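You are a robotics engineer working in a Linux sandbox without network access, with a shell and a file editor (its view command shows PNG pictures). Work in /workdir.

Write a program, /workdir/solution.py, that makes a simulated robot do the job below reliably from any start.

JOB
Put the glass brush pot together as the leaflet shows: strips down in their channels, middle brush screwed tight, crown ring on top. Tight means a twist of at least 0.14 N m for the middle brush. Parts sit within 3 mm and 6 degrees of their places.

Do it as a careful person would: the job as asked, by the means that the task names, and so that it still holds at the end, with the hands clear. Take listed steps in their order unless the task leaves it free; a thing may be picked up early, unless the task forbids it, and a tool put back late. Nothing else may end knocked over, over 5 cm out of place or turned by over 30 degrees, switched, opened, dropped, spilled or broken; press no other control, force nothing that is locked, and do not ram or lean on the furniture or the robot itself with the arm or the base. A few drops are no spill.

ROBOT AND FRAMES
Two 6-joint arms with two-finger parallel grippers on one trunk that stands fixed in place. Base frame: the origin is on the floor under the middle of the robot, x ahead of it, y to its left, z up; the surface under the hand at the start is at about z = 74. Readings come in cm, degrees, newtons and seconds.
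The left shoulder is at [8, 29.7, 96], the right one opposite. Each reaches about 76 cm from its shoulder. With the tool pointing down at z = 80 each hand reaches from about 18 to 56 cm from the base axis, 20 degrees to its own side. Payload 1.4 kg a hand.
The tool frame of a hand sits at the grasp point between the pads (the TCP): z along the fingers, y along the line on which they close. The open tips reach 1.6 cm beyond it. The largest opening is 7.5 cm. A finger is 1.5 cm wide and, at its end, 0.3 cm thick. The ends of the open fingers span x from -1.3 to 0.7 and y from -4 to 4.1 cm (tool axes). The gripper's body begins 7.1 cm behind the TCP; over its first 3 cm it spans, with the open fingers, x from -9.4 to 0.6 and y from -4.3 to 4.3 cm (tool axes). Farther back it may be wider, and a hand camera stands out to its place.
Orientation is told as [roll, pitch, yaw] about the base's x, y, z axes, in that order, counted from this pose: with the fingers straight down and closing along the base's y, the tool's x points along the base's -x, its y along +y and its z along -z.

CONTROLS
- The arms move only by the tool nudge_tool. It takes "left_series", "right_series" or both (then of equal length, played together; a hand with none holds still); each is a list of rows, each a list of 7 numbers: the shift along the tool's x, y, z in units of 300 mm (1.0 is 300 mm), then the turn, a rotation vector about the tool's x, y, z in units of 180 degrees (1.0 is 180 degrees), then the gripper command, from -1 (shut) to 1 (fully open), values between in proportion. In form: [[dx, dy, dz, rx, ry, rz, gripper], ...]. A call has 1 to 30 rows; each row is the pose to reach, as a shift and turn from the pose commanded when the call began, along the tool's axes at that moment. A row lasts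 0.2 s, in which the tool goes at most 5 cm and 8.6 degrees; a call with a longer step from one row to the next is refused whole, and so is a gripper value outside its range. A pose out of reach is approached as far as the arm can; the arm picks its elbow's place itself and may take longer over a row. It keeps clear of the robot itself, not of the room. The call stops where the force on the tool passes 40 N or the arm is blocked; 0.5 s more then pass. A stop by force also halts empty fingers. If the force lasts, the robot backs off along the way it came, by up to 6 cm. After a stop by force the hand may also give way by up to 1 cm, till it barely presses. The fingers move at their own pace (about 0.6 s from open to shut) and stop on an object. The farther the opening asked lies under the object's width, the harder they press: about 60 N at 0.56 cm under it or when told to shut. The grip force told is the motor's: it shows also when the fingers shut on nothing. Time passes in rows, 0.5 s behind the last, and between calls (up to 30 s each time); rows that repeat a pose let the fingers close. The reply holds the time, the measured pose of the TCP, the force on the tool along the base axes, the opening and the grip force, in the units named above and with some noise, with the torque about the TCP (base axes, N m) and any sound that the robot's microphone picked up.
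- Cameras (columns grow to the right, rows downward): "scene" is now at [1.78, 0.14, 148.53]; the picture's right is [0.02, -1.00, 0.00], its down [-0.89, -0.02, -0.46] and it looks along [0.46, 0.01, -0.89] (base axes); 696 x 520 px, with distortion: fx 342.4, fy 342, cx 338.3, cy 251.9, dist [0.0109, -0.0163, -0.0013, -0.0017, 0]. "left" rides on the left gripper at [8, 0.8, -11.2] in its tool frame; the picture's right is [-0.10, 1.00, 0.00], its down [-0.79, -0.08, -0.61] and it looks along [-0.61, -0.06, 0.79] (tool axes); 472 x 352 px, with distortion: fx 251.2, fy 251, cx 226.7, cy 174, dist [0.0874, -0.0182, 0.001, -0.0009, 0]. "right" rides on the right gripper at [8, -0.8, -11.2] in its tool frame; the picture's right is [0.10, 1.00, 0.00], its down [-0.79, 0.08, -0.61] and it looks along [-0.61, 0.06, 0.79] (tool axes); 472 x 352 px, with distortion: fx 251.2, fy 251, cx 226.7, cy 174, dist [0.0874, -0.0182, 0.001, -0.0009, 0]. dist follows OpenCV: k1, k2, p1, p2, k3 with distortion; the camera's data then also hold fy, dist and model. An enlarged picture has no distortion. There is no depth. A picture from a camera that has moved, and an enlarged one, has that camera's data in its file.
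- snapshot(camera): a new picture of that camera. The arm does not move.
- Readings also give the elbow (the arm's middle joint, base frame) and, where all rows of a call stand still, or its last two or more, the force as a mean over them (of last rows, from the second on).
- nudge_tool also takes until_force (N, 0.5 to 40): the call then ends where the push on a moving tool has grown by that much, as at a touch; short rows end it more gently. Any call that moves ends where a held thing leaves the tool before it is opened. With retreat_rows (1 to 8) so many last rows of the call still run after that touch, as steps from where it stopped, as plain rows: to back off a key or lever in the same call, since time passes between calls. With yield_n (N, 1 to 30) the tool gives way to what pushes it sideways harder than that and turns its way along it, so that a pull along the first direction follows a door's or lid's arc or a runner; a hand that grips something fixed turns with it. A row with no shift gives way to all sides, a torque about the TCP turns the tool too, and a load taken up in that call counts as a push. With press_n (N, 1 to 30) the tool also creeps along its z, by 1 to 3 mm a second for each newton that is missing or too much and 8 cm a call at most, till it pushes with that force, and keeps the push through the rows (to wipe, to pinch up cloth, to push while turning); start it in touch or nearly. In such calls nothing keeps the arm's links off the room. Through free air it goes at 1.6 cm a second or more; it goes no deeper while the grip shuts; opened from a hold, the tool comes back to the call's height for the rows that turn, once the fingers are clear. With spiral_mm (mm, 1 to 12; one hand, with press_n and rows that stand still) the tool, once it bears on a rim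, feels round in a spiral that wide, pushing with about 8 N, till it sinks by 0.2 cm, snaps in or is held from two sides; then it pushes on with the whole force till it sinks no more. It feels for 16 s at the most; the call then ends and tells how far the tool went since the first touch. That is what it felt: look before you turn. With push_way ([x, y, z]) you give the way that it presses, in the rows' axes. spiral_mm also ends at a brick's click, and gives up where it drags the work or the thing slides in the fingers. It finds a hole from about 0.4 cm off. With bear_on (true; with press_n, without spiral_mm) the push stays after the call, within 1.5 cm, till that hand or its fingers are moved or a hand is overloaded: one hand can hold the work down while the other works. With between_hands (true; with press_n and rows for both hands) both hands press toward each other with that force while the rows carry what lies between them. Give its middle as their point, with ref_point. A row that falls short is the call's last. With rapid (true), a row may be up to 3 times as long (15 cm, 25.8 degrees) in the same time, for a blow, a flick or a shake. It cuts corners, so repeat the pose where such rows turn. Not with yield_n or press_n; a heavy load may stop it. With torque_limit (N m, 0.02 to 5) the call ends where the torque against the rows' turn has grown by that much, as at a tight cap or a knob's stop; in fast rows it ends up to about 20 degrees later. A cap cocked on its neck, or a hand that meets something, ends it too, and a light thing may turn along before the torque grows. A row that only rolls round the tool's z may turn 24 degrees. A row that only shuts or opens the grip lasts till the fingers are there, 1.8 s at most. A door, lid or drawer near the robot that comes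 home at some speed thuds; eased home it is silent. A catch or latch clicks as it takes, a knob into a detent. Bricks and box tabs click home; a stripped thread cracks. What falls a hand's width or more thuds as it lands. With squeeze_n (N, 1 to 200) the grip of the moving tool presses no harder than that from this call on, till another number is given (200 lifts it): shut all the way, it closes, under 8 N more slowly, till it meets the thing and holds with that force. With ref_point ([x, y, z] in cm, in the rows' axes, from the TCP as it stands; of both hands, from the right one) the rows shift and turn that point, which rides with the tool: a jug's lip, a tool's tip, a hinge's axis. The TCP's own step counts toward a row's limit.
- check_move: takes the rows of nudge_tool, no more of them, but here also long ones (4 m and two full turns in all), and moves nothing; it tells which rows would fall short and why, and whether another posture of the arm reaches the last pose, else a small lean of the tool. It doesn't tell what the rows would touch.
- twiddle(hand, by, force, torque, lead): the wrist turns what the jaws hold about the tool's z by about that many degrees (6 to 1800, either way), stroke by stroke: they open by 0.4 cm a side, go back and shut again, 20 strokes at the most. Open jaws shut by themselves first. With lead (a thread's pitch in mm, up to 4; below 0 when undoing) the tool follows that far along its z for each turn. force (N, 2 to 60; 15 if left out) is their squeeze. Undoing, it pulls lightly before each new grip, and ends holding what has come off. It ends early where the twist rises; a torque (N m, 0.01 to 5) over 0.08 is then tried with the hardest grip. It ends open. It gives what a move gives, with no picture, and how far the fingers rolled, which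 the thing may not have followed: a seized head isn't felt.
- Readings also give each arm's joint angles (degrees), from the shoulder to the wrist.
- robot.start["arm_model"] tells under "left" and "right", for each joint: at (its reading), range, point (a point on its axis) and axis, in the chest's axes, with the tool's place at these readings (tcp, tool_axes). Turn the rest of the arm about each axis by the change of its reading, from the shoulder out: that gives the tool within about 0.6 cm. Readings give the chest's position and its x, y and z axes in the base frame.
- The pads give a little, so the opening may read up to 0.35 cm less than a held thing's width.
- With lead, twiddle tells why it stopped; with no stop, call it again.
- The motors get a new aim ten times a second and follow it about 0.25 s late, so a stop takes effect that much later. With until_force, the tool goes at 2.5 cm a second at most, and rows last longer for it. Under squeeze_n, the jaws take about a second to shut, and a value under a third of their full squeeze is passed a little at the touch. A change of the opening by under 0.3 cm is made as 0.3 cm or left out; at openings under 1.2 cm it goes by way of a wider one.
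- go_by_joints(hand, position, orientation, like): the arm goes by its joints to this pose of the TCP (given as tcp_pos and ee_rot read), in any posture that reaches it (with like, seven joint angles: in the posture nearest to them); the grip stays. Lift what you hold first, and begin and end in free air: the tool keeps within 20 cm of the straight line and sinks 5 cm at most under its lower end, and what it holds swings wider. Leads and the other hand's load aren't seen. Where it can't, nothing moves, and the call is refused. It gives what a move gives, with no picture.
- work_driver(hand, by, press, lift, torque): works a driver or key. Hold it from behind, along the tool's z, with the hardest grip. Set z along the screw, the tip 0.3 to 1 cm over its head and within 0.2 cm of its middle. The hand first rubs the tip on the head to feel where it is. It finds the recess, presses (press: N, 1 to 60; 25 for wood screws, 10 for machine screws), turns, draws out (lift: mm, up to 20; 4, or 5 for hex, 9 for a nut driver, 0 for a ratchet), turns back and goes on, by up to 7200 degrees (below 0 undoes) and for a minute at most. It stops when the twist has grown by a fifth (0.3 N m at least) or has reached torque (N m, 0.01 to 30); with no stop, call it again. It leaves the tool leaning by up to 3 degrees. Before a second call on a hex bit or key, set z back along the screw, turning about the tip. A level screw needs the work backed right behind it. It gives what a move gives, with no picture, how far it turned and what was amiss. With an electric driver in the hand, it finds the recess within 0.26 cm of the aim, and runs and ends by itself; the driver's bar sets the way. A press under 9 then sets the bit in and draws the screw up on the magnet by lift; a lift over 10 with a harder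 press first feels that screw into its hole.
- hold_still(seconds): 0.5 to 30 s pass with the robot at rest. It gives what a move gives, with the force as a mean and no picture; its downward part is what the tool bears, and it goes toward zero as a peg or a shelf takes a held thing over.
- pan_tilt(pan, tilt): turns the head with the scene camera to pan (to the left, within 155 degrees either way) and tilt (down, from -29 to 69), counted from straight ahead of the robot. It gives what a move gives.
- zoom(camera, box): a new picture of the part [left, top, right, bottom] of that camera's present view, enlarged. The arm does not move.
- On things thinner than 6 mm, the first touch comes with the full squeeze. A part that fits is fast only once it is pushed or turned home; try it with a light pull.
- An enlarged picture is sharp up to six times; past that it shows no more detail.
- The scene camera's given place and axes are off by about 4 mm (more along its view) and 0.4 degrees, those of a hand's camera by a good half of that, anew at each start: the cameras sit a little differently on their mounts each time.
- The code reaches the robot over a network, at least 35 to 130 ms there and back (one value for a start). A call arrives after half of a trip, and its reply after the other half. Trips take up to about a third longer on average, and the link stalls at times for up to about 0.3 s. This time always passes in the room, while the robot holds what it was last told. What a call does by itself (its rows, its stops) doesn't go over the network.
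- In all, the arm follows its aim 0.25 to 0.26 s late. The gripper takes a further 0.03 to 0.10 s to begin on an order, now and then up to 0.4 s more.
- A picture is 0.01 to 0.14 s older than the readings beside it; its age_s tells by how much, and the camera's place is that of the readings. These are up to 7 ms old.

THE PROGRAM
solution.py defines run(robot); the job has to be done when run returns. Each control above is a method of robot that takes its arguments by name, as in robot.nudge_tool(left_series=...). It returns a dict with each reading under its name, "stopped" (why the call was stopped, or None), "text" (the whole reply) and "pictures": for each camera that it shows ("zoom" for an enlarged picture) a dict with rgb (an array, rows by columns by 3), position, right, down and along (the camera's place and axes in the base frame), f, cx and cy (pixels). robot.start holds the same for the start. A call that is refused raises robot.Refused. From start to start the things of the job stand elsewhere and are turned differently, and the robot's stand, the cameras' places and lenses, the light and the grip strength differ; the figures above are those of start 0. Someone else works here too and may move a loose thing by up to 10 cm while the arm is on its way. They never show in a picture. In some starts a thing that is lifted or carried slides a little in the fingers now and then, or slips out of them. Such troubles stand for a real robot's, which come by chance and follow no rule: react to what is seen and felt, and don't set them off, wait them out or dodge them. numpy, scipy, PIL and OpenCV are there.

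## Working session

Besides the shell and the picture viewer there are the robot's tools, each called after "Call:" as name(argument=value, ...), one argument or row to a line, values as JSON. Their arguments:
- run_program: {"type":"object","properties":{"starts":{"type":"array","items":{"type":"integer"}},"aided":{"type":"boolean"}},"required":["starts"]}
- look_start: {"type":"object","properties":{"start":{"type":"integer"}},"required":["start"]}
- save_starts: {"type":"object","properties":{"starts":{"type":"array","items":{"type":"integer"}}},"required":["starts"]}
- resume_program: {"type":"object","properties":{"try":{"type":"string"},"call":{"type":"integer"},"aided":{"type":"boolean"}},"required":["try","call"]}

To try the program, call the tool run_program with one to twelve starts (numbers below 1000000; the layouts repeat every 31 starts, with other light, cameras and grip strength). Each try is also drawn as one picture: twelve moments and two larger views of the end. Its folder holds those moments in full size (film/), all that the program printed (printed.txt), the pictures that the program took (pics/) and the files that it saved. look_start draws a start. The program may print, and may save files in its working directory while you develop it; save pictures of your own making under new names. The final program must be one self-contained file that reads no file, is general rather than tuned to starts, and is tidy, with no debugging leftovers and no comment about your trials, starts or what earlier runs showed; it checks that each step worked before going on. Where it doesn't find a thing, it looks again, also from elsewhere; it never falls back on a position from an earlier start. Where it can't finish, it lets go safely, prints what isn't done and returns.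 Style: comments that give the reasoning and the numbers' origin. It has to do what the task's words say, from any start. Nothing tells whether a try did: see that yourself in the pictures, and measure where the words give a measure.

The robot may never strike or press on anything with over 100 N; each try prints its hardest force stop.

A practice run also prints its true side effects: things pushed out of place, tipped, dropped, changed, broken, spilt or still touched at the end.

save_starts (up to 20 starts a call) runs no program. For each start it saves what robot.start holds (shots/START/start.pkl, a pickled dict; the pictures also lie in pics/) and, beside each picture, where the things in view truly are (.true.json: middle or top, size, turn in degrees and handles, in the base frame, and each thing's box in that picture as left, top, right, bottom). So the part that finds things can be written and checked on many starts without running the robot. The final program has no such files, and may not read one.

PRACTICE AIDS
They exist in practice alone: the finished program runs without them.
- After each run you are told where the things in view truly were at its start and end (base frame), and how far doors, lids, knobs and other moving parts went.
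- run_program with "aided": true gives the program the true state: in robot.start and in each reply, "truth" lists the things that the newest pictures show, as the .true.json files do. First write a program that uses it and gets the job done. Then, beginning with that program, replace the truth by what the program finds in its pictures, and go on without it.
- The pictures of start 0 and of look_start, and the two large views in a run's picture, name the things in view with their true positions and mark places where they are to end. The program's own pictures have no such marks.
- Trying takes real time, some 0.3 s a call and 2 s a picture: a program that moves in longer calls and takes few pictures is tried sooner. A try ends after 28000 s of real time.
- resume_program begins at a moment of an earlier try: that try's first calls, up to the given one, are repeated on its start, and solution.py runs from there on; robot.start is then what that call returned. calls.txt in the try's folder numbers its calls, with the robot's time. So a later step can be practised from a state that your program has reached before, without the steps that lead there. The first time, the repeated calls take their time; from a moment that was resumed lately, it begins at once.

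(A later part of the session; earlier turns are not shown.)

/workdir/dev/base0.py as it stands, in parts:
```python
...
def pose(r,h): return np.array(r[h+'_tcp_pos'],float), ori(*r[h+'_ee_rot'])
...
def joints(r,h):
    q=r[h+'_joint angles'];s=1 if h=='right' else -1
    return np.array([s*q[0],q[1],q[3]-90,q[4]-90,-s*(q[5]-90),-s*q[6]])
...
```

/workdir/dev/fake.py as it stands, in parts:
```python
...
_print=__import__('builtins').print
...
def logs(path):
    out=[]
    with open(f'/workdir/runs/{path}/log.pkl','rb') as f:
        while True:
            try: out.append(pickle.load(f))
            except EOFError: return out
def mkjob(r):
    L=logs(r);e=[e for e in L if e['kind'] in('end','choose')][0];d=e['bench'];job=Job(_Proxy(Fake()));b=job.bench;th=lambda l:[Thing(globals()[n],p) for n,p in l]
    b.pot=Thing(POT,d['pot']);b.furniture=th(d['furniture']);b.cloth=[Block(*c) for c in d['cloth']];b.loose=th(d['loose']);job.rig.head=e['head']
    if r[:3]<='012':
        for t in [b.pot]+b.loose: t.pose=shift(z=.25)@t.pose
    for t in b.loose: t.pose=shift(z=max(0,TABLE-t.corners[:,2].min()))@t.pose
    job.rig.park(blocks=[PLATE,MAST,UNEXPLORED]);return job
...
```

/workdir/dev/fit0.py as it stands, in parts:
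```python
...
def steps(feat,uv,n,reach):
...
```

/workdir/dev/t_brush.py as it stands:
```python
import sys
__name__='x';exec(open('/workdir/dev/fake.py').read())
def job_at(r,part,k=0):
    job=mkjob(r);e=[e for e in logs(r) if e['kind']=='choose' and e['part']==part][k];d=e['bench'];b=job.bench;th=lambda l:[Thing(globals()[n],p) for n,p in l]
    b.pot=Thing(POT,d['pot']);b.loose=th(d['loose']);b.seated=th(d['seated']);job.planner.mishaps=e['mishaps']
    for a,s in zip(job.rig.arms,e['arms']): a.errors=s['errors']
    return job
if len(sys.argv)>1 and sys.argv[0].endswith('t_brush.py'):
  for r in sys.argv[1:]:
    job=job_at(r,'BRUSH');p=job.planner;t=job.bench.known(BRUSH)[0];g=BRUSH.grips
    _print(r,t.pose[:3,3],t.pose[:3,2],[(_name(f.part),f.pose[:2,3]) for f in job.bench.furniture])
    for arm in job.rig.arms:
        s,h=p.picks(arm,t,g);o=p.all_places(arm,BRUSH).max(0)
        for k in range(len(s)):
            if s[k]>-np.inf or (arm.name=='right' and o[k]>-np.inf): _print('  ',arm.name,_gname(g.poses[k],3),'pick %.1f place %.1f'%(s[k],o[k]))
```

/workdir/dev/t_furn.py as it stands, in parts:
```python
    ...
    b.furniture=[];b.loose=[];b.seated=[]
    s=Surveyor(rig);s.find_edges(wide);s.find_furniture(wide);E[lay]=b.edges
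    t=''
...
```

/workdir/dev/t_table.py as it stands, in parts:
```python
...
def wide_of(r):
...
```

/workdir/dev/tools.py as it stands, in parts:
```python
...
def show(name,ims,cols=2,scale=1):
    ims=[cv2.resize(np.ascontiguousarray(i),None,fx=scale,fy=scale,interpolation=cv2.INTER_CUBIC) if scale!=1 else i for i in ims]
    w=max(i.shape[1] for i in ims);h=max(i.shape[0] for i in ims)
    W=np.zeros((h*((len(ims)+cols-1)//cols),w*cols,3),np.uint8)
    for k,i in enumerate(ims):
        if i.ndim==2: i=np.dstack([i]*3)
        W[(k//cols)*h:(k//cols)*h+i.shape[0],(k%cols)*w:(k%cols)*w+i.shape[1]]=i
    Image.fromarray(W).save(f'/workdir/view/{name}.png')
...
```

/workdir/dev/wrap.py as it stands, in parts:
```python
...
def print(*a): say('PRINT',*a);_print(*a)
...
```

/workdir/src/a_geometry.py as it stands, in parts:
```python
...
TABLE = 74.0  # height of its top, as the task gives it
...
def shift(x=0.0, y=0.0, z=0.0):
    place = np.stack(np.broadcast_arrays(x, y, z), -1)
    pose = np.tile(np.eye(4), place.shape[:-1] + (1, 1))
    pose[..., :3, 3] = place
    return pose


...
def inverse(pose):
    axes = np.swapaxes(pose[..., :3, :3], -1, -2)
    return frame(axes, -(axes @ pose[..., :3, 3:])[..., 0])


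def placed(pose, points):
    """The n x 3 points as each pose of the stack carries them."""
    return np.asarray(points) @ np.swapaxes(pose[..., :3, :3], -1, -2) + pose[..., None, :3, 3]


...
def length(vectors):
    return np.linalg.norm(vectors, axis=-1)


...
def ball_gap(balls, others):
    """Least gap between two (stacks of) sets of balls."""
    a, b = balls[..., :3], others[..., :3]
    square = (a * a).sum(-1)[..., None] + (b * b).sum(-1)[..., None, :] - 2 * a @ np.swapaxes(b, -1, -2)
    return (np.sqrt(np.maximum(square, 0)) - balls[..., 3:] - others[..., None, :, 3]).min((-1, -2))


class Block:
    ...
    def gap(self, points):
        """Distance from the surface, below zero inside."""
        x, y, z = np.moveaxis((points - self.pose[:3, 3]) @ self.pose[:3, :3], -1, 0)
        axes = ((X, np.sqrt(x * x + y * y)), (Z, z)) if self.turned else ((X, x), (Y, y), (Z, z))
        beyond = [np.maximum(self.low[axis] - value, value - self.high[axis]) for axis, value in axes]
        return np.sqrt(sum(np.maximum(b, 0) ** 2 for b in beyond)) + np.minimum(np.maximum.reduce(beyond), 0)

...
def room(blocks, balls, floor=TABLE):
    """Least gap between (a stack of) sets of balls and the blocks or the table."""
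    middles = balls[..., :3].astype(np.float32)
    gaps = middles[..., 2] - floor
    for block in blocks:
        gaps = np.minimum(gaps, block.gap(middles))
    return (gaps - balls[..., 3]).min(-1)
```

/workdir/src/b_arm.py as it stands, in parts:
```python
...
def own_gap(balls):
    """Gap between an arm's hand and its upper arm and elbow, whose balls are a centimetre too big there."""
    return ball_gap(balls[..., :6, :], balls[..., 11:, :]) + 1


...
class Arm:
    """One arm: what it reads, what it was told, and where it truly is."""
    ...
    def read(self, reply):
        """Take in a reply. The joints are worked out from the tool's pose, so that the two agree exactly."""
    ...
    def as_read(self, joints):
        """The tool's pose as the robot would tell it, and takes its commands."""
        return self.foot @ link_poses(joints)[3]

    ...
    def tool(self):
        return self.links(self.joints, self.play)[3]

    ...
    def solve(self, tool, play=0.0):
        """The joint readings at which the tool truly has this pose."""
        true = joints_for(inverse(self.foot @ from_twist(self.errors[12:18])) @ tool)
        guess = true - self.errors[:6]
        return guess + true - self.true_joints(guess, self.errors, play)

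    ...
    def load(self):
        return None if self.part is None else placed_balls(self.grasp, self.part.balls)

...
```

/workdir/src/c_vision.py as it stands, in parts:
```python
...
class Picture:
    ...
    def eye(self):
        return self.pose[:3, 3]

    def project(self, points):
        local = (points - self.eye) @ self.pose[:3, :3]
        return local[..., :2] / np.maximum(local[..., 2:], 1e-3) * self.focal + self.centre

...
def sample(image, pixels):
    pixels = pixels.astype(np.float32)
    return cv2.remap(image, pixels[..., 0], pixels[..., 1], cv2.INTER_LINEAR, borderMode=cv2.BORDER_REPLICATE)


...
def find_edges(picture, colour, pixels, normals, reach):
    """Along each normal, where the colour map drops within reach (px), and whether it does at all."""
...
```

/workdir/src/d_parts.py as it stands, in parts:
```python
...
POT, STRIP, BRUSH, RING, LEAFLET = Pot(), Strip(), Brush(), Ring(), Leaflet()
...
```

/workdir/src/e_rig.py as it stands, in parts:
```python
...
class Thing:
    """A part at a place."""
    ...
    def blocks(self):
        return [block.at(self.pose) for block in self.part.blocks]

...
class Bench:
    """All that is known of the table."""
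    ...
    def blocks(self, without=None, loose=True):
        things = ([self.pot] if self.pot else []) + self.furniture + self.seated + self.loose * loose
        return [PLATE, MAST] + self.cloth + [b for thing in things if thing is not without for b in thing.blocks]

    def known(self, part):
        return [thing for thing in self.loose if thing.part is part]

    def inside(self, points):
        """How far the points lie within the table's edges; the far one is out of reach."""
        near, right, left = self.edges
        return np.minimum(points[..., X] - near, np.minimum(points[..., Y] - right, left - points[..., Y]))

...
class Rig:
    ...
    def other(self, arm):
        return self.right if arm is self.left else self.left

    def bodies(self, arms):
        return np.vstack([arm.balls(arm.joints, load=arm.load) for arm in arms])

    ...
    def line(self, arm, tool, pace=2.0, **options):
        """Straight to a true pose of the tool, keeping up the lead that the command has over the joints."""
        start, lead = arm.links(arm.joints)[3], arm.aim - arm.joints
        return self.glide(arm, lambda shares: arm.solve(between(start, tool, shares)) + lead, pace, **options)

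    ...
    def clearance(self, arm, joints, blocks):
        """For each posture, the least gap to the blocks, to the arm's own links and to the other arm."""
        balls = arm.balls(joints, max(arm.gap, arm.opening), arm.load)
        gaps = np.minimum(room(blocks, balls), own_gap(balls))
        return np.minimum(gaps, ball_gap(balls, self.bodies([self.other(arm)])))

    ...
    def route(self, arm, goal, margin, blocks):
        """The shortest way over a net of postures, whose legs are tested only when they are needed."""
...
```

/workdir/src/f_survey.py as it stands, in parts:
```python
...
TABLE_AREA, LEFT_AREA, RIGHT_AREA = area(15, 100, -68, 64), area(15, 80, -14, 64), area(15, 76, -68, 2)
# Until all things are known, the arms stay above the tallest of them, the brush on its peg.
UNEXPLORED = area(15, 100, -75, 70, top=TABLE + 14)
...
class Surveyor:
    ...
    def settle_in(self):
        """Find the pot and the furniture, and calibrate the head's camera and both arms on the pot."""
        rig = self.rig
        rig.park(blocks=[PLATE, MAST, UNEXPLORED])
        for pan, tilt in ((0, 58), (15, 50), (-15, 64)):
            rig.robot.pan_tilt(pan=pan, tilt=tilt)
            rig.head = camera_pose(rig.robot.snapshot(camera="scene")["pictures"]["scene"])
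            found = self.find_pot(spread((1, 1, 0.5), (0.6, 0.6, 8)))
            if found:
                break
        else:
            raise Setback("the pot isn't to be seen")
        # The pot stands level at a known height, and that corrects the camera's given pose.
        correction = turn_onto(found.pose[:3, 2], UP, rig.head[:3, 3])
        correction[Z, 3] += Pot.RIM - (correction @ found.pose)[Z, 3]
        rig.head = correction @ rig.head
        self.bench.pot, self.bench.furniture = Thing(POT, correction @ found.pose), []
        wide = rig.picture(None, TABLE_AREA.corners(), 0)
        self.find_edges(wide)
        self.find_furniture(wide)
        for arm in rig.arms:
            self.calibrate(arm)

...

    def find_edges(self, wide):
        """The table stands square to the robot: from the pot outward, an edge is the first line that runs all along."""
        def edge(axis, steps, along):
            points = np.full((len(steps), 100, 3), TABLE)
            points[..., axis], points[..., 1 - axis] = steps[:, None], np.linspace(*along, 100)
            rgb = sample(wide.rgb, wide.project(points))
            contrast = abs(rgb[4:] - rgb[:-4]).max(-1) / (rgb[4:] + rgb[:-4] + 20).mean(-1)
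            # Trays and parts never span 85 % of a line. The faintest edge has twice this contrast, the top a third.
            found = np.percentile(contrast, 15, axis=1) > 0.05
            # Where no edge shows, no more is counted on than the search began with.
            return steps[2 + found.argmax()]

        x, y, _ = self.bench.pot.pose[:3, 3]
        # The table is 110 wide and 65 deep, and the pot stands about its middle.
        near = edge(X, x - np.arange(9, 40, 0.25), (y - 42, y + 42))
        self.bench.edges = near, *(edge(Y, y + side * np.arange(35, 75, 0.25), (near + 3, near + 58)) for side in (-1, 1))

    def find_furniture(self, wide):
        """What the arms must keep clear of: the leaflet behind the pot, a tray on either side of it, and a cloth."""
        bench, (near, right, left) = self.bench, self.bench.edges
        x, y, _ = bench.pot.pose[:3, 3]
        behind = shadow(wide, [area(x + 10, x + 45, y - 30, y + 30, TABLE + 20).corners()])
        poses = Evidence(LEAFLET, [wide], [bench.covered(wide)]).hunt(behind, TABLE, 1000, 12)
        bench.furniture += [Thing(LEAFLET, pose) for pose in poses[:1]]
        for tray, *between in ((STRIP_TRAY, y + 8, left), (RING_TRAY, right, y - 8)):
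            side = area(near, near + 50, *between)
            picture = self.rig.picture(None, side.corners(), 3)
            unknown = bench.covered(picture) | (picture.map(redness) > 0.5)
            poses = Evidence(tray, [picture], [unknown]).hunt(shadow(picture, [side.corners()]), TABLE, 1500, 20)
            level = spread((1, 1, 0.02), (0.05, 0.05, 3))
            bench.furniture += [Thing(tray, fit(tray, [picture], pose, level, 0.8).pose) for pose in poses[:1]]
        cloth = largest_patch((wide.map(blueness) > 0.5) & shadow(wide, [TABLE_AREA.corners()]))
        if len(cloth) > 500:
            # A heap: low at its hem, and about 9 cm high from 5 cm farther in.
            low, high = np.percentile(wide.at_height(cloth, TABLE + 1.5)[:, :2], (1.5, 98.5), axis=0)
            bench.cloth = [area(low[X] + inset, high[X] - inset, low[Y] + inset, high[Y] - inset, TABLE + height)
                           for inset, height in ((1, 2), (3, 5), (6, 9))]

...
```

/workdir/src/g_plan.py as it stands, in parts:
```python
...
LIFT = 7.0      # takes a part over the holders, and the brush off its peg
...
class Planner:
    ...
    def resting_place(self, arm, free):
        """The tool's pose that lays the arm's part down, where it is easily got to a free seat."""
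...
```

```bash
cd /workdir && cat > /tmp/e2.py <<'E'
from dev.ed import *
cut('f','    def find_edges(self, wide):','    def find_furniture','''    def find_table(self, wide):
        """The table stands square to the robot, with the pot about its middle: its edges are lines that run all along."""
        def contrasts(axis, steps, span):
            points = np.full((len(steps), 100, 3), TABLE)
            points[..., axis], points[..., 1 - axis] = steps[:, None], np.linspace(*span, 100)
            across = 0.5 * np.eye(3)[axis]
            before, after = (sample(wide.rgb, wide.project(points + sign * across)) for sign in (-1, 1))
            # Trays and parts don't reach along 85 % of a line.
            return np.percentile(abs(after - before).max(-1) / (after + before + 20).mean(-1), 15, axis=1)

        x, y, _ = self.bench.pot.pose[:3, 3]
        xs, ys = x - np.arange(9, 40, 0.25), y + np.arange(35, 75, 0.25)
        # The bare top stays under 0.02, the near edge over 0.25. If none shows, the table ends at the pot's foot.
        near = xs[np.argmax(contrasts(X, xs, (y - 42, y + 42)) > 0.1)]
        span = near + 3, near + 58
        left = ys[np.argmax(contrasts(Y, ys, span) * contrasts(Y, ys - TABLE_WIDTH, span))]
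        self.bench.edges = near, left - TABLE_WIDTH, left

''')
sub('f','self.find_edges(wide)','self.find_table(wide)')
sub('f','''# Until all things are known,''','''TABLE_WIDTH = 109.5
# Until all things are known,''')
E
./py /tmp/e2.py; sed -i 's/s.find_edges(wide);s.find_furniture(wide)/s.find_table(wide);("-f" in sys.argv) and s.find_furniture(wide)/' dev/t_furn.py; ./py dev/t_furn.py
```

```text
0 017_start0 [ 23.2 -57.1  52.4] w 109.5 
0 019_start31 [ 23.3 -56.6  52.9] w 109.5 
0 022_start62 [ 23.6 -56.9  52.6] w 109.5 
1 017_start1 [ 27.3 -71.6  37.9] w 109.5 
1 018_start1 [ 27.3 -71.6  37.9] w 109.5 
1 021_start32 [ 27.8 -72.7  36.8] w 109.5 
1 022_start63 [ 27.5 -72.9  36.6] w 109.5 
2 017_start2 [ 28.3 -71.8  37.7] w 109.5 
2 018_start2 [ 28.3 -71.5  38. ] w 109.5 
2 019_start33 [ 28.2 -71.8  37.7] w 109.5 
2 022_start64 [ 28.1 -72.4  37.1] w 109.5 
3 018_start3 [ 23.2 -56.8  52.7] w 109.5 
3 021_start34 [ 23.3 -56.8  52.7] w 109.5 
4 018_start4 [ 18.6 -51.5  58. ] w 109.5 
4 021_start35 [ 19.6 -52.4  57.1] w 109.5 
5 017_start5 [ 27.8 -62.5  47. ] w 109.5 
5 018_start5 [ 27.6 -62.5  47. ] w 109.5 
5 021_start36 [ 28.  -62.1  47.4] w 109.5 
6 017_start6 [ 28.5 -56.7  52.8] w 109.5 
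6 019_start37 [ 27.7 -57.2  52.3] w 109.5 
6 022_start68 [ 27.7 -56.7  52.8] w 109.5 
7 019_start38 [ 27.7 -52.4  57.1] w 109.5 
7 022_start69 [ 28.3 -68.5  41. ] w 109.5 
8 019_start8 [ 23.3 -66.5  43. ] w 109.5 
8 021_start39 [ 23.4 -67.5  42. ] w 109.5 
9 018_start9 [ 33.  -62.5  47. ] w 109.5 
9 021_start40 [ 33.5 -62.2  47.3] w 109.5 
10 018_start10 [ 23.  -67.6  41.9] w 109.5 
10 022_start72 [ 23.3 -67.1  42.4] w 109.5 
11 018_start11 [ 22.8 -62.1  47.4] w 109.5 
11 021_start42 [ 22.8 -61.9  47.6] w 109.5 
12 017_start12 [ 33.2 -62.1  47.4] w 109.5 
12 018_start12 [ 33.1 -62.1  47.4] w 109.5 
12 021_start43 [ 33.2 -62.3  47.2] w 109.5 
13 018_start13 [ 19.5 -72.   37.5] w 109.5 
13 021_start44 [ 20.3 -71.9  37.6] w 109.5 
13 022_start75 [ 19.1 -72.3  37.2] w 109.5 
14 019_start45 [ 32.7 -61.9  47.6] w 109.5 
14 022_start76 [ 33.4 -61.8  47.7] w 109.5 
15 019_start15 [ 24.  -62.1  47.4] w 109.5 
15 022_start77 [ 22.9 -63.   46.5] w 109.5 
16 017_start16 [ 33.5 -57.3  52.2] w 109.5 
16 019_start47 [ 32.3 -56.8  52.7] w 109.5 
16 022_start78 [ 32.9 -56.8  52.7] w 109.5 
17 019_start17 [ 27.8 -66.4  43.1] w 109.5 
17 021_start48 [ 28.5 -66.5  43. ] w 109.5 
18 017_start18 [ 33.2 -67.1  42.4] w 109.5 
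18 018_start18 [ 33.2 -67.1  42.4] w 109.5 
18 019_start18 [ 33.2 -67.1  42.4] w 109.5 
18 021_start49 [ 32.7 -68.1  41.4] w 109.5 
18 022_start80 [ 33.5 -66.9  42.6] w 109.5 
19 019_start19 [ 22.5 -57.3  52.2] w 109.5 
19 020_start19 [ 22.5 -57.5  52. ] w 109.5 
19 020_start50 [ 22.2 -57.1  52.4] w 109.5 
19 022_start81 [ 23.1 -56.8  52.7] w 109.5 
20 019_start20 [ 28.  -66.7  42.8] w 109.5 
20 021_start51 [ 27.7 -67.3  42.2] w 109.5 
```

```bash
cd /workdir && cat > dev/v_wide.py <<'E'
from dev.t_table import *
show('a',[np.clip(wide_of(r)[0].rgb,0,255).astype(np.uint8) for r in sys.argv[1:]],2,1)
E
./py dev/v_wide.py 022_start69 021_start35 021_start48 022_start75
```

```text
(no output)
```

View /workdir/view/a.png

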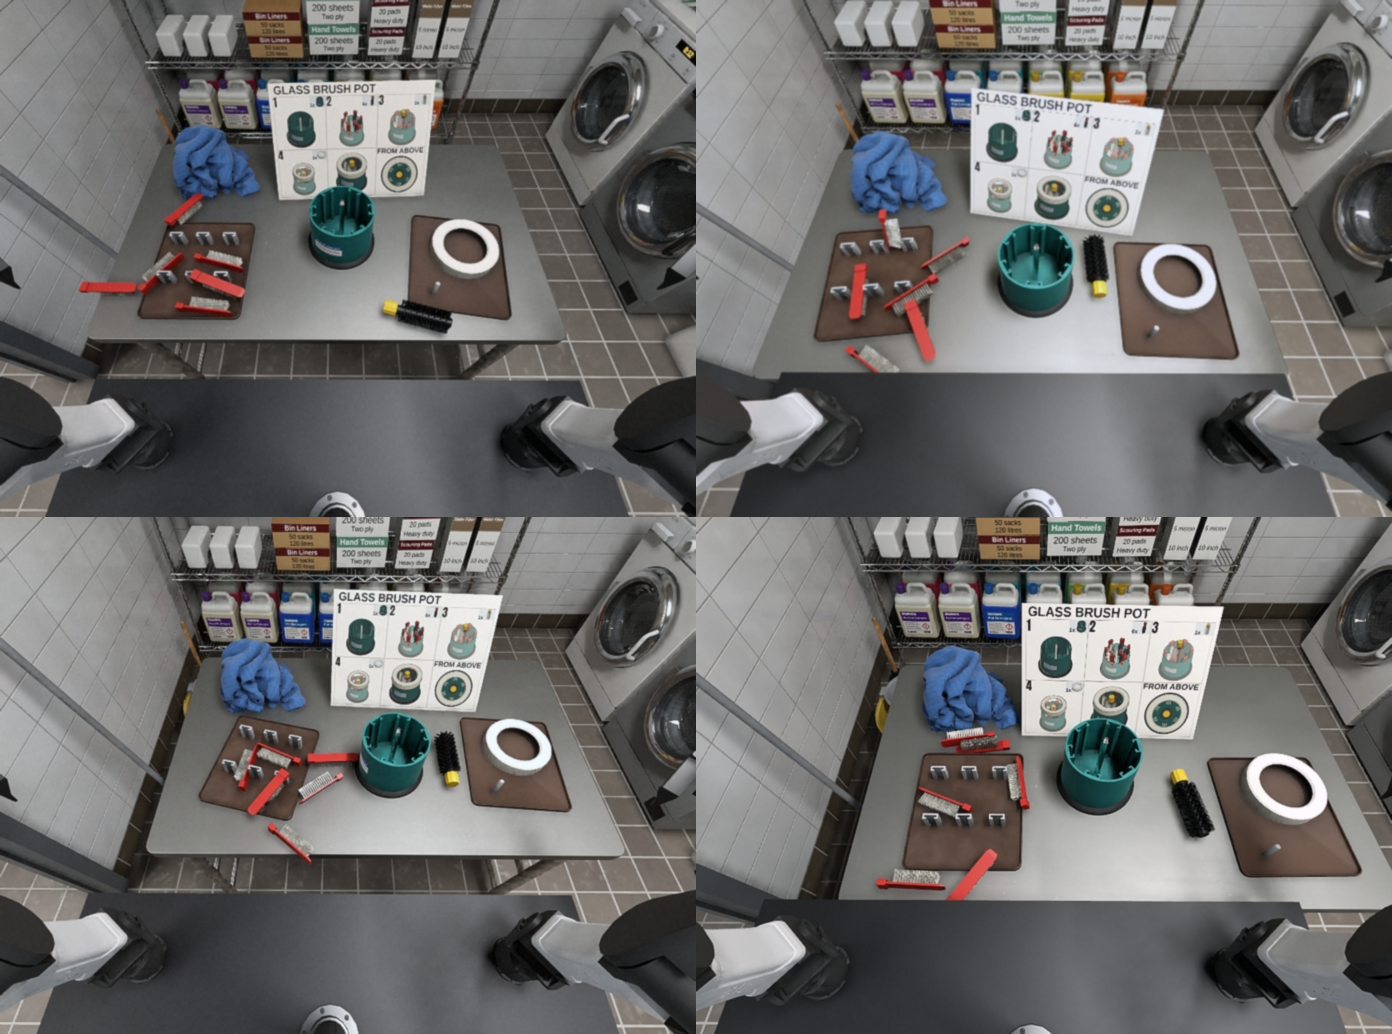

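```bash
cd /workdir && cat > /tmp/e3.py <<'E'
from dev.ed import *
cut('f','    def find_table(self, wide):','    def find_furniture','''    def find_table(self, wide):
        """The table stands square to the robot. From the pot outward, an edge is the first line that runs all along."""
        def edge(axis, steps, span):
            points = np.full((len(steps), 100, 3), TABLE)
            points[..., axis], points[..., 1 - axis] = steps[:, None], np.linspace(*span, 100)
            before, after = (sample(wide.rgb, wide.project(points + side * np.eye(3)[axis])) for side in (-0.5, 0.5))
            # Across the bare top the contrast stays under 0.02, and the trays' rims span 60 % of a line at most.
            lines = (abs(after - before).max(-1) / (after + before + 20).mean(-1) > 0.06).mean(1) > 0.75
            # If no edge shows, the table counts as ending where the search begins.
            return steps[lines.argmax()]

        x, y, _ = self.bench.pot.pose[:3, 3]
        near = edge(X, x - np.arange(9, 40, 0.25), (y - 45, y + 45))
        right = edge(Y, y - np.arange(40, 75, 0.25), (near + 3, near + 58))
        # The left edge hardly shows against the grey wall, but the table's width is known.
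        self.bench.edges = near, right, right + 109

''')
sub('f','TABLE_WIDTH = 109.5\n','')
E
./py /tmp/e3.py; ./py dev/t_furn.py
```

```text
0 017_start0 [ 23.2 -56.9  52.1] w 109.0 
0 019_start31 [ 23.6 -56.6  52.4] w 109.0 
0 022_start62 [ 23.6 -56.7  52.3] w 109.0 
1 017_start1 [ 27.3 -71.3  37.7] w 109.0 
1 018_start1 [ 27.5 -71.3  37.7] w 109.0 
1 021_start32 [ 28.1 -72.5  36.5] w 109.0 
1 022_start63 [ 27.7 -72.6  36.4] w 109.0 
2 017_start2 [ 28.3 -71.5  37.5] w 109.0 
2 018_start2 [ 28.6 -71.5  37.5] w 109.0 
2 019_start33 [ 28.5 -71.6  37.4] w 109.0 
2 022_start64 [ 28.1 -72.4  36.6] w 109.0 
3 018_start3 [ 23.5 -56.8  52.2] w 109.0 
3 021_start34 [ 23.6 -56.8  52.2] w 109.0 
4 018_start4 [ 18.6 -51.8  57.2] w 109.0 
4 021_start35 [ 19.6 -59.7  49.3] w 109.0 
5 017_start5 [ 28.  -62.3  46.7] w 109.0 
5 018_start5 [ 27.9 -62.3  46.7] w 109.0 
5 021_start36 [ 28.3 -61.9  47.1] w 109.0 
6 017_start6 [ 28.8 -56.4  52.6] w 109.0 
6 019_start37 [ 27.9 -57.   52. ] w 109.0 
6 022_start68 [ 27.9 -56.7  52.3] w 109.0 
7 019_start38 [ 27.7 -52.4  56.6] w 109.0 
7 022_start69 [ 28.3 -52.5  56.5] w 109.0 
8 019_start8 [ 23.5 -67.3  41.7] w 109.0 
8 021_start39 [ 23.6 -67.7  41.3] w 109.0 
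9 018_start9 [ 33.  -62.2  46.8] w 109.0 
9 021_start40 [ 33.5 -62.2  46.8] w 109.0 
10 018_start10 [ 23.  -67.6  41.4] w 109.0 
10 022_start72 [ 23.3 -67.3  41.7] w 109.0 
11 018_start11 [ 23.1 -61.9  47.1] w 109.0 
11 021_start42 [ 23.1 -61.6  47.4] w 109.0 
12 017_start12 [ 33.2 -62.1  46.9] w 109.0 
12 018_start12 [ 33.1 -62.1  46.9] w 109.0 
12 021_start43 [ 33.2 -62.   47. ] w 109.0 
13 018_start13 [ 19.5 -71.7  37.3] w 109.0 
13 021_start44 [ 20.5 -71.7  37.3] w 109.0 
13 022_start75 [ 19.3 -72.1  36.9] w 109.0 
14 019_start45 [ 33.  -61.6  47.4] w 109.0 
14 022_start76 [ 33.4 -61.8  47.2] w 109.0 
15 019_start15 [ 24.2 -61.8  47.2] w 109.0 
15 022_start77 [ 23.2 -62.8  46.2] w 109.0 
16 017_start16 [ 33.5 -57.   52. ] w 109.0 
16 019_start47 [ 32.3 -56.8  52.2] w 109.0 
16 022_start78 [ 32.9 -56.8  52.2] w 109.0 
17 019_start17 [ 28.1 -67.1  41.9] w 109.0 
17 021_start48 [ 28.5 -67.8  41.2] w 109.0 
18 017_start18 [ 33.4 -67.1  41.9] w 109.0 
18 018_start18 [ 33.4 -67.1  41.9] w 109.0 
18 019_start18 [ 33.4 -67.1  41.9] w 109.0 
18 021_start49 [ 32.7 -68.1  40.9] w 109.0 
18 022_start80 [ 33.5 -68.1  40.9] w 109.0 
19 019_start19 [ 22.5 -57.3  51.7] w 109.0 
19 020_start19 [ 22.5 -57.2  51.8] w 109.0 
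19 020_start50 [ 22.2 -57.1  51.9] w 109.0 
19 022_start81 [ 23.1 -56.5  52.5] w 109.0 
20 019_start20 [ 28.  -66.7  42.3] w 109.0 
20 021_start51 [ 28.  -67.3  41.7] w 109.0 
```

```bash
cd /workdir && sed -i 's/mean(-1) > 0.06).mean(1) > 0.75/mean(-1) > 0.04).mean(1) > 0.75/' src/f_survey.py && ./py dev/t_furn.py | awk '{printf "%s:%s%s,%s  ", $1,$3,$4,$5} END{print ""}'
cat > dev/t_carry.py <<'E'
from dev.lib import *
import os
E=pickle.load(open('dev/edges.pkl','rb'))
start=pickle.load(open('shots/0/start.pkl','rb'));arms={n:Arm(n,start) for n in('left','right')}
tot=[];per=[]
for r in sorted(os.listdir('runs')):
    if r[:3] not in('019','021','022'): continue
    b=Bench();b.edges=E[int(r.split('start')[1])%31];v=[];t0=None
    for e in log(r):
        if e['kind']=='send':
            if e['held']:
                P=arms[e['arm']].as_read(e['path'])[:,:3,3];v+=list(np.c_[b.inside(P),P[:,2]-74])
    v=np.array(v);tot.append(v)
    print(r,len(v),'off %.3f  <5 %.3f  <10 %.3f'%tuple((v[:,0]<k).mean() for k in(0,5,10)),'min %.1f'%v[:,0].min(),'top %.0f'%v[:,1].max())
v=np.vstack(tot);print([(v[:,0]<k).mean() for k in(0,5,10,15)])
E
./py dev/t_carry.py; grep -h "slipped" runs/01[5-9]*/printed.txt runs/02*/printed.txt | sort | uniq -c; ls -d runs/01[5-9]* runs/02* | wc -l
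```

```text
0:[23.2,-56.9  0:[23.6,-56.6  0:[23.6,-56.7  1:[27.5,-71.3  1:[27.5,-71.3  1:[28.1,-72.5  1:[27.7,-72.6  2:[28.3,-71.5  2:[28.6,-71.5  2:[28.5,-71.6  2:[28.1,-72.2  3:[23.5,-56.5  3:[23.6,-56.5  4:[18.6,-51.8  4:[19.6,-52.4  5:[28.,-62.3  5:[27.9,-62.3  5:[28.3,-61.9  6:[28.8,-56.2  6:[27.9,-56.7  6:[27.9,-56.5  7:[27.7,-52.2  7:[28.3,-52.5  8:[23.5,-67.3  8:[23.6,-67.7  9:[33.,-62.2  9:[42.,-62.  10:[23.,-67.6  10:[23.3,-67.1  11:[23.1,-61.9  11:[23.1,-61.6  12:[33.2,-61.9  12:[33.1,-61.8  12:[33.2,-62.  13:[19.5,-71.7  13:[20.5,-71.7  13:[19.3,-72.1  14:[33.,-61.6  14:[33.4,-61.5  15:[24.2,-61.8  15:[23.2,-62.8  16:[33.5,-57.  16:[32.3,-56.6  16:[32.9,-56.5  17:[28.1,-67.1  17:[28.5,-67.3  18:[33.4,-66.8  18:[33.4,-66.8  18:[33.4,-66.8  18:[32.9,-68.1  18:[33.5,-68.1  19:[22.5,-57.  19:[22.5,-57.  19:[22.2,-57.1  19:[23.4,-56.3  20:[28.,-66.4  20:[28.,-67.3  
019_start15 569 off 0.012  <5 0.032  <10 0.088 min -0.8 top 45
019_start17 568 off 0.000  <5 0.011  <10 0.035 min 4.5 top 39
019_start18 634 off 0.006  <5 0.062  <10 0.174 min -4.7 top 51
019_start19 410 off 0.000  <5 0.000  <10 0.056 min 6.5 top 42
019_start20 656 off 0.000  <5 0.026  <10 0.038 min 1.4 top 39
019_start31 527 off 0.000  <5 0.040  <10 0.102 min 3.1 top 39
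019_start33 662 off 0.000  <5 0.008  <10 0.076 min 3.1 top 49
019_start37 596 off 0.000  <5 0.052  <10 0.262 min 1.2 top 39
019_start38 568 off 0.000  <5 0.016  <10 0.095 min 2.9 top 43
019_start45 536 off 0.034  <5 0.080  <10 0.179 min -1.9 top 43
019_start47 539 off 0.002  <5 0.054  <10 0.134 min -0.9 top 41
019_start8 529 off 0.000  <5 0.036  <10 0.072 min 2.3 top 46
021_start32 618 off 0.000  <5 0.036  <10 0.108 min 2.6 top 36
021_start34 515 off 0.025  <5 0.050  <10 0.089 min -3.6 top 52
021_start35 542 off 0.000  <5 0.013  <10 0.020 min 3.4 top 52
021_start36 544 off 0.013  <5 0.033  <10 0.062 min -1.3 top 44
021_start39 604 off 0.000  <5 0.025  <10 0.161 min 2.0 top 47
021_start40 748 off 0.262  <5 0.353  <10 0.484 min -13.6 top 50
021_start42 621 off 0.021  <5 0.072  <10 0.134 min -2.8 top 37
021_start43 524 off 0.000  <5 0.029  <10 0.116 min 2.6 top 46
021_start44 552 off 0.000  <5 0.051  <10 0.080 min 0.1 top 47
021_start48 555 off 0.000  <5 0.016  <10 0.101 min 3.0 top 46
021_start49 431 off 0.002  <5 0.084  <10 0.188 min -0.5 top 36
021_start51 503 off 0.000  <5 0.036  <10 0.058 min 1.5 top 40
022_start62 563 off 0.000  <5 0.037  <10 0.117 min 3.1 top 51
022_start63 609 off 0.000  <5 0.041  <10 0.085 min 1.7 top 37
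022_start64 718 off 0.000  <5 0.024  <10 0.191 min 3.0 top 48
022_start68 740 off 0.000  <5 0.053  <10 0.257 min 1.3 top 42
022_start69 698 off 0.014  <5 0.069  <10 0.209 min -3.8 top 37
022_start72 612 off 0.029  <5 0.085  <10 0.206 min -1.4 top 57
022_start75 712 off 0.000  <5 0.038  <10 0.072 min 2.0 top 42
022_start76 585 off 0.010  <5 0.067  <10 0.183 min -2.2 top 42
022_start77 695 off 0.019  <5 0.047  <10 0.141 min -0.7 top 51
022_start78 562 off 0.018  <5 0.094  <10 0.144 min -4.5 top 49
022_start80 554 off 0.007  <5 0.112  <10 0.233 min -5.0 top 41
022_start81 604 off 0.000  <5 0.026  <10 0.075 min 1.8 top 51
[np.float64(0.015139367070697542), np.float64(0.055275196906098195), np.float64(0.13898976559920767), np.float64(0.2953827288591237)]
      2 Setback: the crown ring slipped out of the right hand.
      1 Setback: the middle brush slipped out of the left hand.
      3 Setback: the middle brush slipped out of the right hand.
      6 Setback: the strip slipped out of the left hand.
      1 Setback: the strip slipped out of the right hand.
68
```

```bash
cd /workdir && for s in 75 63 64; do echo == $s; grep -n -B7 -A7 "no free way" runs/022_start$s/trace.txt | cut -c1-220; done
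```

```text
== 75
92-[191 t259 r619 c68]   recog STRIP [-0.28  0.03 -0.29] [0.3 0.5 0.6] share 0.96 [ 93. 108.] like 18.58 sd [0.09 0.02 0.02]
93-[192 t261 r623 c68]   reach right 1 calls, off [-0.12 -0.05  0.18] 0.36 F [2.9 1.8 0.3] misses []
94-[195 t265 r629 c68]   reach right 3 calls, off [0.01 0.05 0.02] 0.21 F [-1.  -3.8  1.2] misses [0.18, 0.18]
95-[196 t266 r631 c68]   gap 2.32
96-[199 t270 r640 c68] VARIANT laid down strip w2.3 z12.2 lean60
97-[199 t270 r640 c68] LAY DOWN
98-[199 t270 r641 c68]   resting places 0 23
99:[199 t270 r679 c93] PRINT Setback: no free way for the right arm.
100-[203 t306 r743 c94]   pot now [ 0.01 -0.01  0.  ] [0. 0. 0.] share 0.93 tried 323.00
101-[204 t306 r747 c97] SEATS strip [1, 2, 3, 4] 1.00/30/-0.12 0.00/0/0.00 0.00/0/0.00 0.00/0/0.00 0.00/0/0.00 0.91/30/-0.10
102-[204 t306 r748 c97] LINE UP right [ 39.4  -11.81  75.8 ] q [ 48.   3.  19. -52. -55. -56.]
103-[207 t312 r759 c97]   pot now [ 0.   -0.01  0.  ] [ 0. -0.  0.] share 0.79 tried 92.00
104-[209 t317 r770 c98] cal left 7 before [ 0.27  0.13 -0.18] [0.1 0.1 0.4] after [ 0.11  0.07 -0.08] [-0.  -0.   0.2]
105-[211 t317 r774 c98]   recog STRIP [ 0.13 -0.08  0.23] [-0.7  0.2 -0.9] share 0.82 [76.  0.] like 4.11 sd [0.03 0.06 0.03]
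106-[211 t317 r774 c98]   held off seat [0.23 0.03 2.67] [-0.3  0.2 -1. ] vs truth [-0.02  0.01  0.06]
== 63
270-[533 t809 r1828 c156]   recog RING [0.03 0.09 0.08] [0.5 0.1 0. ] share 0.99 [184.] like 69.52 sd [0.01 0.02 0.02]
271-[534 t811 r1830 c156]   reach right 1 calls, off [-0.    0.01  0.01] 0.42 F [-1.8  0.3  0.8] misses []
272-[535 t812 r1833 c156]   reach right 1 calls, off [0.1  0.05 0.05] 0.46 F [-2.7  0.7  0.8] misses []
273-[536 t813 r1836 c156]   gap 2.75
274-[537 t815 r1839 c156] VARIANT laid down crown ring w2.8 z-0.9 lean30
275-[537 t815 r1839 c156] LAY DOWN
276-[537 t815 r1841 c157]   resting places 0 281
277:[537 t815 r1902 c204] PRINT Setback: no free way for the right arm.
278-[539 t848 r1961 c204]   pot now [ 0. -0.  0.] [-0. -0. -0.] share 0.75 tried 257.00
279-[540 t848 r1964 c205] SEATS crown ring [0] 0.17/40/0.79
280-[540 t848 r1964 c205] LINE UP right [ 51.68 -15.26  89.25] q [ 27.  37. -18. -45. -10. -25.]
281-[543 t853 r1977 c205]   pot now [-0.   -0.01  0.  ] [ 0.  -0.  -0.1] share 0.51 tried 132.00
282-[545 t856 r1987 c207]   POT NOT SEEN left
283-[547 t856 r1991 c207]   recog RING [ 0.11 -0.1  -0.06] [-0.5 -0.2 -0.4] share 0.89 [118. 108.] like 36.50 sd [0.01 0.02 0.02]
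284-[547 t856 r1991 c207]   held off seat [ 0.23 -0.01  2.11] [-0.5 -0.1 -0.5] vs truth [0.01 0.06 0.11]
== 64
297-[630 t955 r2184 c194]   recog RING [0.02 0.12 0.09] [ 0.6 -0.2 -0. ] share 0.98 [189.] like 70.91 sd [0.01 0.02 0.02]
298-[631 t957 r2186 c194]   reach right 1 calls, off [0.11 0.08 0.08] 0.22 F [-2.2  0.7  1.3] misses []
299-[632 t958 r2188 c194]   reach right 1 calls, off [-0.1  -0.03  0.  ] 0.44 F [-2.3  1.1  1.1] misses []
300-[633 t959 r2189 c194]   gap 2.76
301-[634 t961 r2192 c194] VARIANT laid down crown ring w2.8 z-0.9 lean30
302-[634 t961 r2192 c194] LAY DOWN
303-[634 t961 r2193 c196]   resting places 0 185
304:[634 t961 r2241 c243] PRINT Setback: no free way for the right arm.
305-[636 t993 r2294 c243]   pot now [ 0.01 -0.01 -0.  ] [-0.  0. -0.] share 0.65 tried 270.00
306-[637 t993 r2295 c243] SEATS crown ring [0] 0.16/38/0.86
307-[637 t993 r2295 c244] LINE UP right [ 52.13 -20.68  89.25] q [ 23.  40. -23. -41. -19. -31.]
308-[640 t998 r2305 c244]   pot now [ 0.01 -0.02  0.  ] [ 0. -0.  0.] share 0.45 tried 161.00
309-[644 t1034 r2417 c289]   POT NOT SEEN left
310-[646 t1034 r2422 c290]   recog RING [-0.01  0.15 -0.4 ] [-0.5 -0.2  0.4] share 0.48 [ 50. 129.] like 47.78 sd [0.01 0.03 0.02]
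311-[646 t1034 r2422 c290]   held off seat [0.14 0.05 1.49] [-0.6 -0.2  0.5] vs truth [ 0.26 -0.15 -0.41]
```

```bash
cd /workdir && cat > /tmp/e4.py <<'E'
from dev.ed import *
sub('f','def edge(axis, steps, span):','def edge(axis, steps, span, share):')
sub('f','''            # Across the bare top the contrast stays under 0.02, and the trays' rims span 60 % of a line at most.
            lines = (abs(after - before).max(-1) / (after + before + 20).mean(-1) > 0.04).mean(1) > 0.75
''','''            # Across the bare top the contrast stays under 0.02.
            lines = (abs(after - before).max(-1) / (after + before + 20).mean(-1) > 0.04).mean(1) > share
''')
sub('f','''        near = edge(X, x - np.arange(9, 40, 0.25), (y - 45, y + 45))
        right = edge(Y, y - np.arange(40, 75, 0.25), (near + 3, near + 58))
''','''        # Trays and pot in a row make up 75 % of a line from side to side, and a tray half of one from front to back.
        near = edge(X, x - np.arange(9, 40, 0.25), (y - 45, y + 45), 0.9)
        right = edge(Y, y - np.arange(40, 75, 0.25), (near + 3, near + 58), 0.75)
''')
E
./py /tmp/e4.py; ./py dev/t_furn.py | awk '{printf "%s:%s%s%s  ", $1,$3,$4,$5} END{print ""}'
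cat > /tmp/e5.py <<'E'
from dev.ed import *
sub('/workdir/dev/fake.py',"job.rig.head=e['head']","job.rig.head=e['head'];b.edges=pickle.load(open('/workdir/dev/edges.pkl','rb'))[int(r.split('start')[1])%31]")
E
./py /tmp/e5.py
cat > dev/t_lay.py <<'E'
import sys
sys.argv=sys.argv[:1]+sys.argv[1:];ARGS=sys.argv[1:]
exec(open('/workdir/dev/t_brush.py').read().split('if len(sys.argv)')[0])
def job_then(r,n):
    job=mkjob(r);L=[e for e in logs(r) if e['n']<=n];e=[e for e in L if 'arms' in e][-1];d=e['bench'];b=job.bench;th=lambda l:[Thing(globals()[n],p) for n,p in l]
    b.pot=Thing(POT,d['pot']);b.loose=th(d['loose']);b.seated=th(d['seated'])
    tk=[e for e in L if e['kind']=='take'][-1];rc=[e for e in L if e['kind']=='recognise'][-1];part=globals()[rc['part']]
    b.loose=[t for t in b.loose if not np.allclose(t.pose,tk['pose'])]
    for a,s in zip(job.rig.arms,e['arms']):
        a.errors=s['errors'];sd=[x for x in L if x['kind']=='send' and x['arm']==a.name][-1];a.joints=sd['q'];a.aim=sd['q'].copy();a.gap=sd['gap'];a.opening=sd['opening']
        job.rig.robot._r.pose[a.name]=a.as_read(a.joints);job.rig.robot._r.gap[a.name]=a.gap;job.rig.robot._r.width[a.name]=a.gap if sd['held'] else 0
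        if sd['held']: a.part=part;a.grasp=inverse(tk['hold'])
    job.free=[i for i,s in enumerate(b.pot.pose@STRIP.seats) if not any(t.part is STRIP and length(t.pose[:3,3]-s[:3,3])<1 for t in b.seated)] if part is STRIP else list(range(36))
    return job
if sys.argv[0].endswith('t_lay.py'):
  for a in ARGS:
    r,n=a.split(':');job=job_then(r,int(n));arm=job.holder;rig=job.rig
    for k in range(2):
        t=_time.process_time()
        try: tool=job.planner.resting_place(arm,job.free)
        except Setback as e: _print(a,e);continue
        goal=arm.solve(shift(z=LIFT)@tool);bl=job.bench.blocks()
        _print(a,'place',placed(tool@arm.grasp,[arm.part.middle])[0],'from',arm.joints.round(),'to',goal.round(),'gaps',rig.clearance(arm,np.array([arm.joints,goal]),bl),'cpu',round(_time.process_time()-t))
        t=_time.process_time()
        try: _print('   ',len(rig.route(arm,goal,2.5,bl)),round(_time.process_time()-t))
        except Setback as e: _print('   ',e,round(_time.process_time()-t))
E
./py dev/t_lay.py 022_start75:199 022_start63:537 022_start64:634
```

```text
0:[23.2-56.9  0:[23.3-56.6  0:[23.6-56.7  1:[27.3-71.3  1:[27.3-71.3  1:[27.8-72.2  1:[27.5-72.6  2:[28.3-71.5  2:[28.3-71.5  2:[28.2-71.6  2:[28.1-72.2  3:[23.5-56.5  3:[23.3-56.5  4:[18.6-51.8  4:[19.6-52.4  5:[27.8-62.3  5:[27.6-62.3  5:[28.3-61.9  6:[28.5-56.2  6:[27.9-56.7  6:[27.7-56.7  7:[27.7-52.2  7:[28.3-52.5  8:[23.3-67.3  8:[23.6-67.7  9:[33.-62.2  9:[33.5-62.  10:[23.-67.6  10:[23.3-67.1  11:[22.8-61.9  11:[23.1-61.6  12:[33.2-61.9  12:[33.1-61.8  12:[33.2-62.  13:[19.5-71.7  13:[20.5-71.7  13:[19.3-72.1  14:[33.-61.6  14:[33.4-61.5  15:[24.2-61.8  15:[23.2-62.8  16:[33.5-57.  16:[32.3-56.6  16:[32.9-56.5  17:[28.1-67.1  17:[28.5-67.3  18:[33.4-66.8  18:[33.4-66.8  18:[33.4-66.8  18:[32.7-68.1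  18:[33.5-68.1  19:[22.5-57.  19:[22.5-57.  19:[22.2-57.1  19:[23.1-56.3  20:[28.-66.4  20:[28.-67.3  Traceback (most recent call last):
  File "/workdir/dev/t_lay.py", line 20, in <module>
    try: tool=job.planner.resting_place(arm,job.free)
              ~~~~~~~~~~~~~~~~~~~~~~~~~^^^^^^^^^^^^^^
  File "/workdir/src/g_plan.py", line 259, in resting_place
    poses, points = self.resting_places(arm, tilt)
                    ~~~~~~~~~~~~~~~~~~~^^^^^^^^^^^
  File "/workdir/src/g_plan.py", line 235, in resting_places
    part, random, blocks, count = arm.part, self.rig.random, self.bench.blocks(), 9000
                                  ^^^^^^^^
AttributeError: 'NoneType' object has no attribute 'part'
```

```bash
cd /workdir && sed -i "s/job.rig.robot._r.width\[a.name\]=a.gap if sd\['held'\] else 0/job.rig.robot._r.width[a.name]=a.gap if a.opening==0 else 0/; s/if sd\['held'\]: a.part/if a.opening==0: a.part/" dev/t_lay.py && time ./py dev/t_lay.py 022_start75:199 022_start63:537 022_start64:634
```

```text
022_start75:199 place [ 31.47 -18.14  76.71] from [  62.   36.   17. -112.   12.  107.] to [ 50.  43.  -4. -15. -18.  36.] gaps [5.64 4.05] cpu 8
    no free way for the right arm 22
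022_start75:199 place [ 32.01 -14.74  76.71] from [  62.   36.   17. -112.   12.  107.] to [ 60.  37.   4. -23. -23.  49.] gaps [5.64 3.77] cpu 3
    2 20
022_start63:537 place [31.25 -8.35 76.55] from [ -7.  54. -29. -45. -20. -42.] to [ 49.  32.   3. -37. -29. -88.] gaps [1.43 5.2 ] cpu 24
    no free way for the right arm 19
022_start63:537 place [32.06 -8.98 76.55] from [ -7.  54. -29. -45. -20. -42.] to [ 46.  35.  -1. -33. -29. -92.] gaps [1.43 4.35] cpu 24
    no free way for the right arm 21
022_start64:634 place [34.66 -8.13 76.55] from [-14.  49. -21. -48. -24. -41.] to [ 47.  37.  -5. -36. -30. -79.] gaps [4.46 5.28] cpu 30
    no free way for the right arm 18
022_start64:634 place [35.38 -8.62 76.55] from [-14.  49. -21. -48. -24. -41.] to [  43.   45.  -18.  -20.  -30. -100.] gaps [4.46 4.43] cpu 25
    no free way for the right arm 19
real	3m58.186s
user	3m40.378s
sys	0m17.871s
```

```bash
cd /workdir && cat > dev/t_route.py <<'E'
exec(open('/workdir/dev/t_lay.py').read())
for a,goal in(('022_start64:634',[47,37,-5,-36,-30,-79]),('022_start75:199',[50,43,-4,-15,-18,36])):
    r,n=a.split(':');job=job_then(r,int(n));arm=job.holder;rig=job.rig;bl=job.bench.blocks()
    _print(rig.other(arm).joints)
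    for q in np.linspace(arm.joints,goal,16):
        balls=arm.balls(q,max(arm.gap,arm.opening),arm.load)
        g=[room([b],balls,0) for b in bl];k=int(np.argmin(g))
        _print(q.round(),arm.as_read(q)[:3,3],'blocks %.1f (%d of %d) table %.1f own %.1f other %.1f'%(g[k],k,len(bl),room([],balls),own_gap(balls),ball_gap(balls,rig.bodies([rig.other(arm)]))))
E
./py dev/t_route.py
```

```text
[ 50.51 -15.34  10.18 -20.04  -0.27  -0.37]
[-14.  49. -21. -48. -24. -41.] [ 54.78 -46.21  83.44] blocks 4.5 (5 of 47) table 6.3 own 14.0 other 51.9
[-10.  48. -20. -47. -24. -44.] [ 55.25 -42.61  83.54] blocks 1.3 (39 of 47) table 6.4 own 14.0 other 51.5
[ -6.  47. -18. -47. -25. -46.] [ 55.45 -39.03  83.65] blocks -1.1 (39 of 47) table 6.5 own 13.9 other 51.1
[ -2.  47. -17. -46. -25. -49.] [ 55.4  -35.49  83.76] blocks -0.6 (39 of 47) table 6.6 own 13.9 other 50.7
[  2.  46. -16. -45. -25. -51.] [ 55.09 -32.01  83.87] blocks -0.1 (5 of 47) table 6.7 own 13.8 other 50.0
[  6.  45. -15. -44. -26. -54.] [ 54.55 -28.61  83.98] blocks -2.3 (5 of 47) table 6.8 own 13.8 other 49.2
[ 10.  44. -14. -43. -26. -56.] [ 53.77 -25.3   84.1 ] blocks -2.2 (5 of 47) table 6.9 own 13.7 other 48.2
[ 15.  43. -13. -42. -27. -59.] [ 52.78 -22.1   84.21] blocks -3.2 (46 of 47) table 7.0 own 13.6 other 46.9
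[ 19.  43. -12. -42. -27. -61.] [ 51.57 -19.03  84.33] blocks -3.4 (46 of 47) table 7.1 own 13.6 other 45.4
[ 23.  42. -11. -41. -28. -64.] [ 50.17 -16.09  84.46] blocks -3.4 (46 of 47) table 7.2 own 13.5 other 44.0
[ 27.  41. -10. -40. -28. -66.] [ 48.59 -13.3   84.58] blocks -2.8 (46 of 47) table 7.4 own 13.5 other 41.4
[ 31.  40.  -9. -39. -28. -69.] [ 46.84 -10.67  84.71] blocks -2.3 (34 of 47) table 7.5 own 13.4 other 38.3
[ 35.  39.  -8. -38. -29. -71.] [44.93 -8.21 84.83] blocks -2.2 (5 of 47) table 7.6 own 13.3 other 35.3
[ 39.  39.  -7. -38. -29. -74.] [42.89 -5.92 84.96] blocks -0.4 (5 of 47) table 7.8 own 13.3 other 32.3
[ 43.  38.  -6. -37. -30. -76.] [40.72 -3.82 85.09] blocks 2.3 (5 of 47) table 7.9 own 13.2 other 29.3
[ 47.  37.  -5. -36. -30. -79.] [38.45 -1.91 85.23] blocks 5.1 (5 of 47) table 8.0 own 13.1 other 26.5
[ 49.88 -14.34   9.34 -19.7   -0.05   0.11]
[  62.   36.   17. -112.   12.  107.] [34.4  21.26 90.04] blocks 5.6 (0 of 45) table 10.9 own 15.1 other 16.5
[  61.   36.   16. -106.   10.  102.] [35.21 19.66 87.92] blocks 3.6 (15 of 45) table 7.7 own 15.3 other 17.8
[ 60.  37.  15. -99.   8.  97.] [35.82 17.83 85.98] blocks 0.8 (15 of 45) table 4.8 own 15.4 other 19.2
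[ 59.  37.  13. -93.   6.  93.] [36.23 15.8  84.27] blocks -0.6 (17 of 45) table 2.4 own 15.5 other 20.6
[ 59.  38.  12. -86.   4.  88.] [36.45 13.6  82.81] blocks -0.1 (17 of 45) table 0.3 own 15.4 other 22.1
[ 58.  38.  10. -80.   2.  83.] [36.5  11.27 81.62] blocks -1.2 (9 of 45) table -1.2 own 15.4 other 22.7
[ 57.  39.   9. -73.  -0.  78.] [36.38  8.85 80.71] blocks -1.0 (9 of 45) table -2.3 own 15.2 other 23.4
[ 56.  39.   7. -67.  -2.  74.] [36.12  6.37 80.1 ] blocks -1.2 (9 of 45) table -2.9 own 15.0 other 24.2
[ 56.  40.   6. -60.  -4.  69.] [35.73  3.88 79.8 ] blocks -0.9 (37 of 45) table -3.0 own 14.7 other 24.9
[ 55.  40.   5. -54.  -6.  64.] [35.24  1.4  79.8 ] blocks -0.3 (6 of 45) table -2.6 own 14.4 other 25.6
[ 54.  41.   3. -47.  -8.  60.] [34.67 -1.03 80.09] blocks -1.2 (6 of 45) table -1.8 own 14.0 other 26.3
[ 53.  41.   2. -41. -10.  55.] [34.03 -3.38 80.67] blocks -1.1 (5 of 45) table -0.6 own 13.5 other 27.0
[ 52.  42.   0. -34. -12.  50.] [33.37 -5.63 81.52] blocks 0.2 (6 of 45) table 1.1 own 13.0 other 27.6
[ 52.  42.  -1. -28. -14.  45.] [32.69 -7.75 82.63] blocks 2.9 (6 of 45) table 3.0 own 12.5 other 28.1
[ 51.  43.  -3. -21. -16.  41.] [32.03 -9.73 83.97] blocks 4.1 (5 of 45) table 5.3 own 11.6 other 28.6
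[ 50.  43.  -4. -15. -18.  36.] [ 31.39 -11.56  85.52] blocks 4.2 (5 of 45) table 7.8 own 9.9 other 29.2
```

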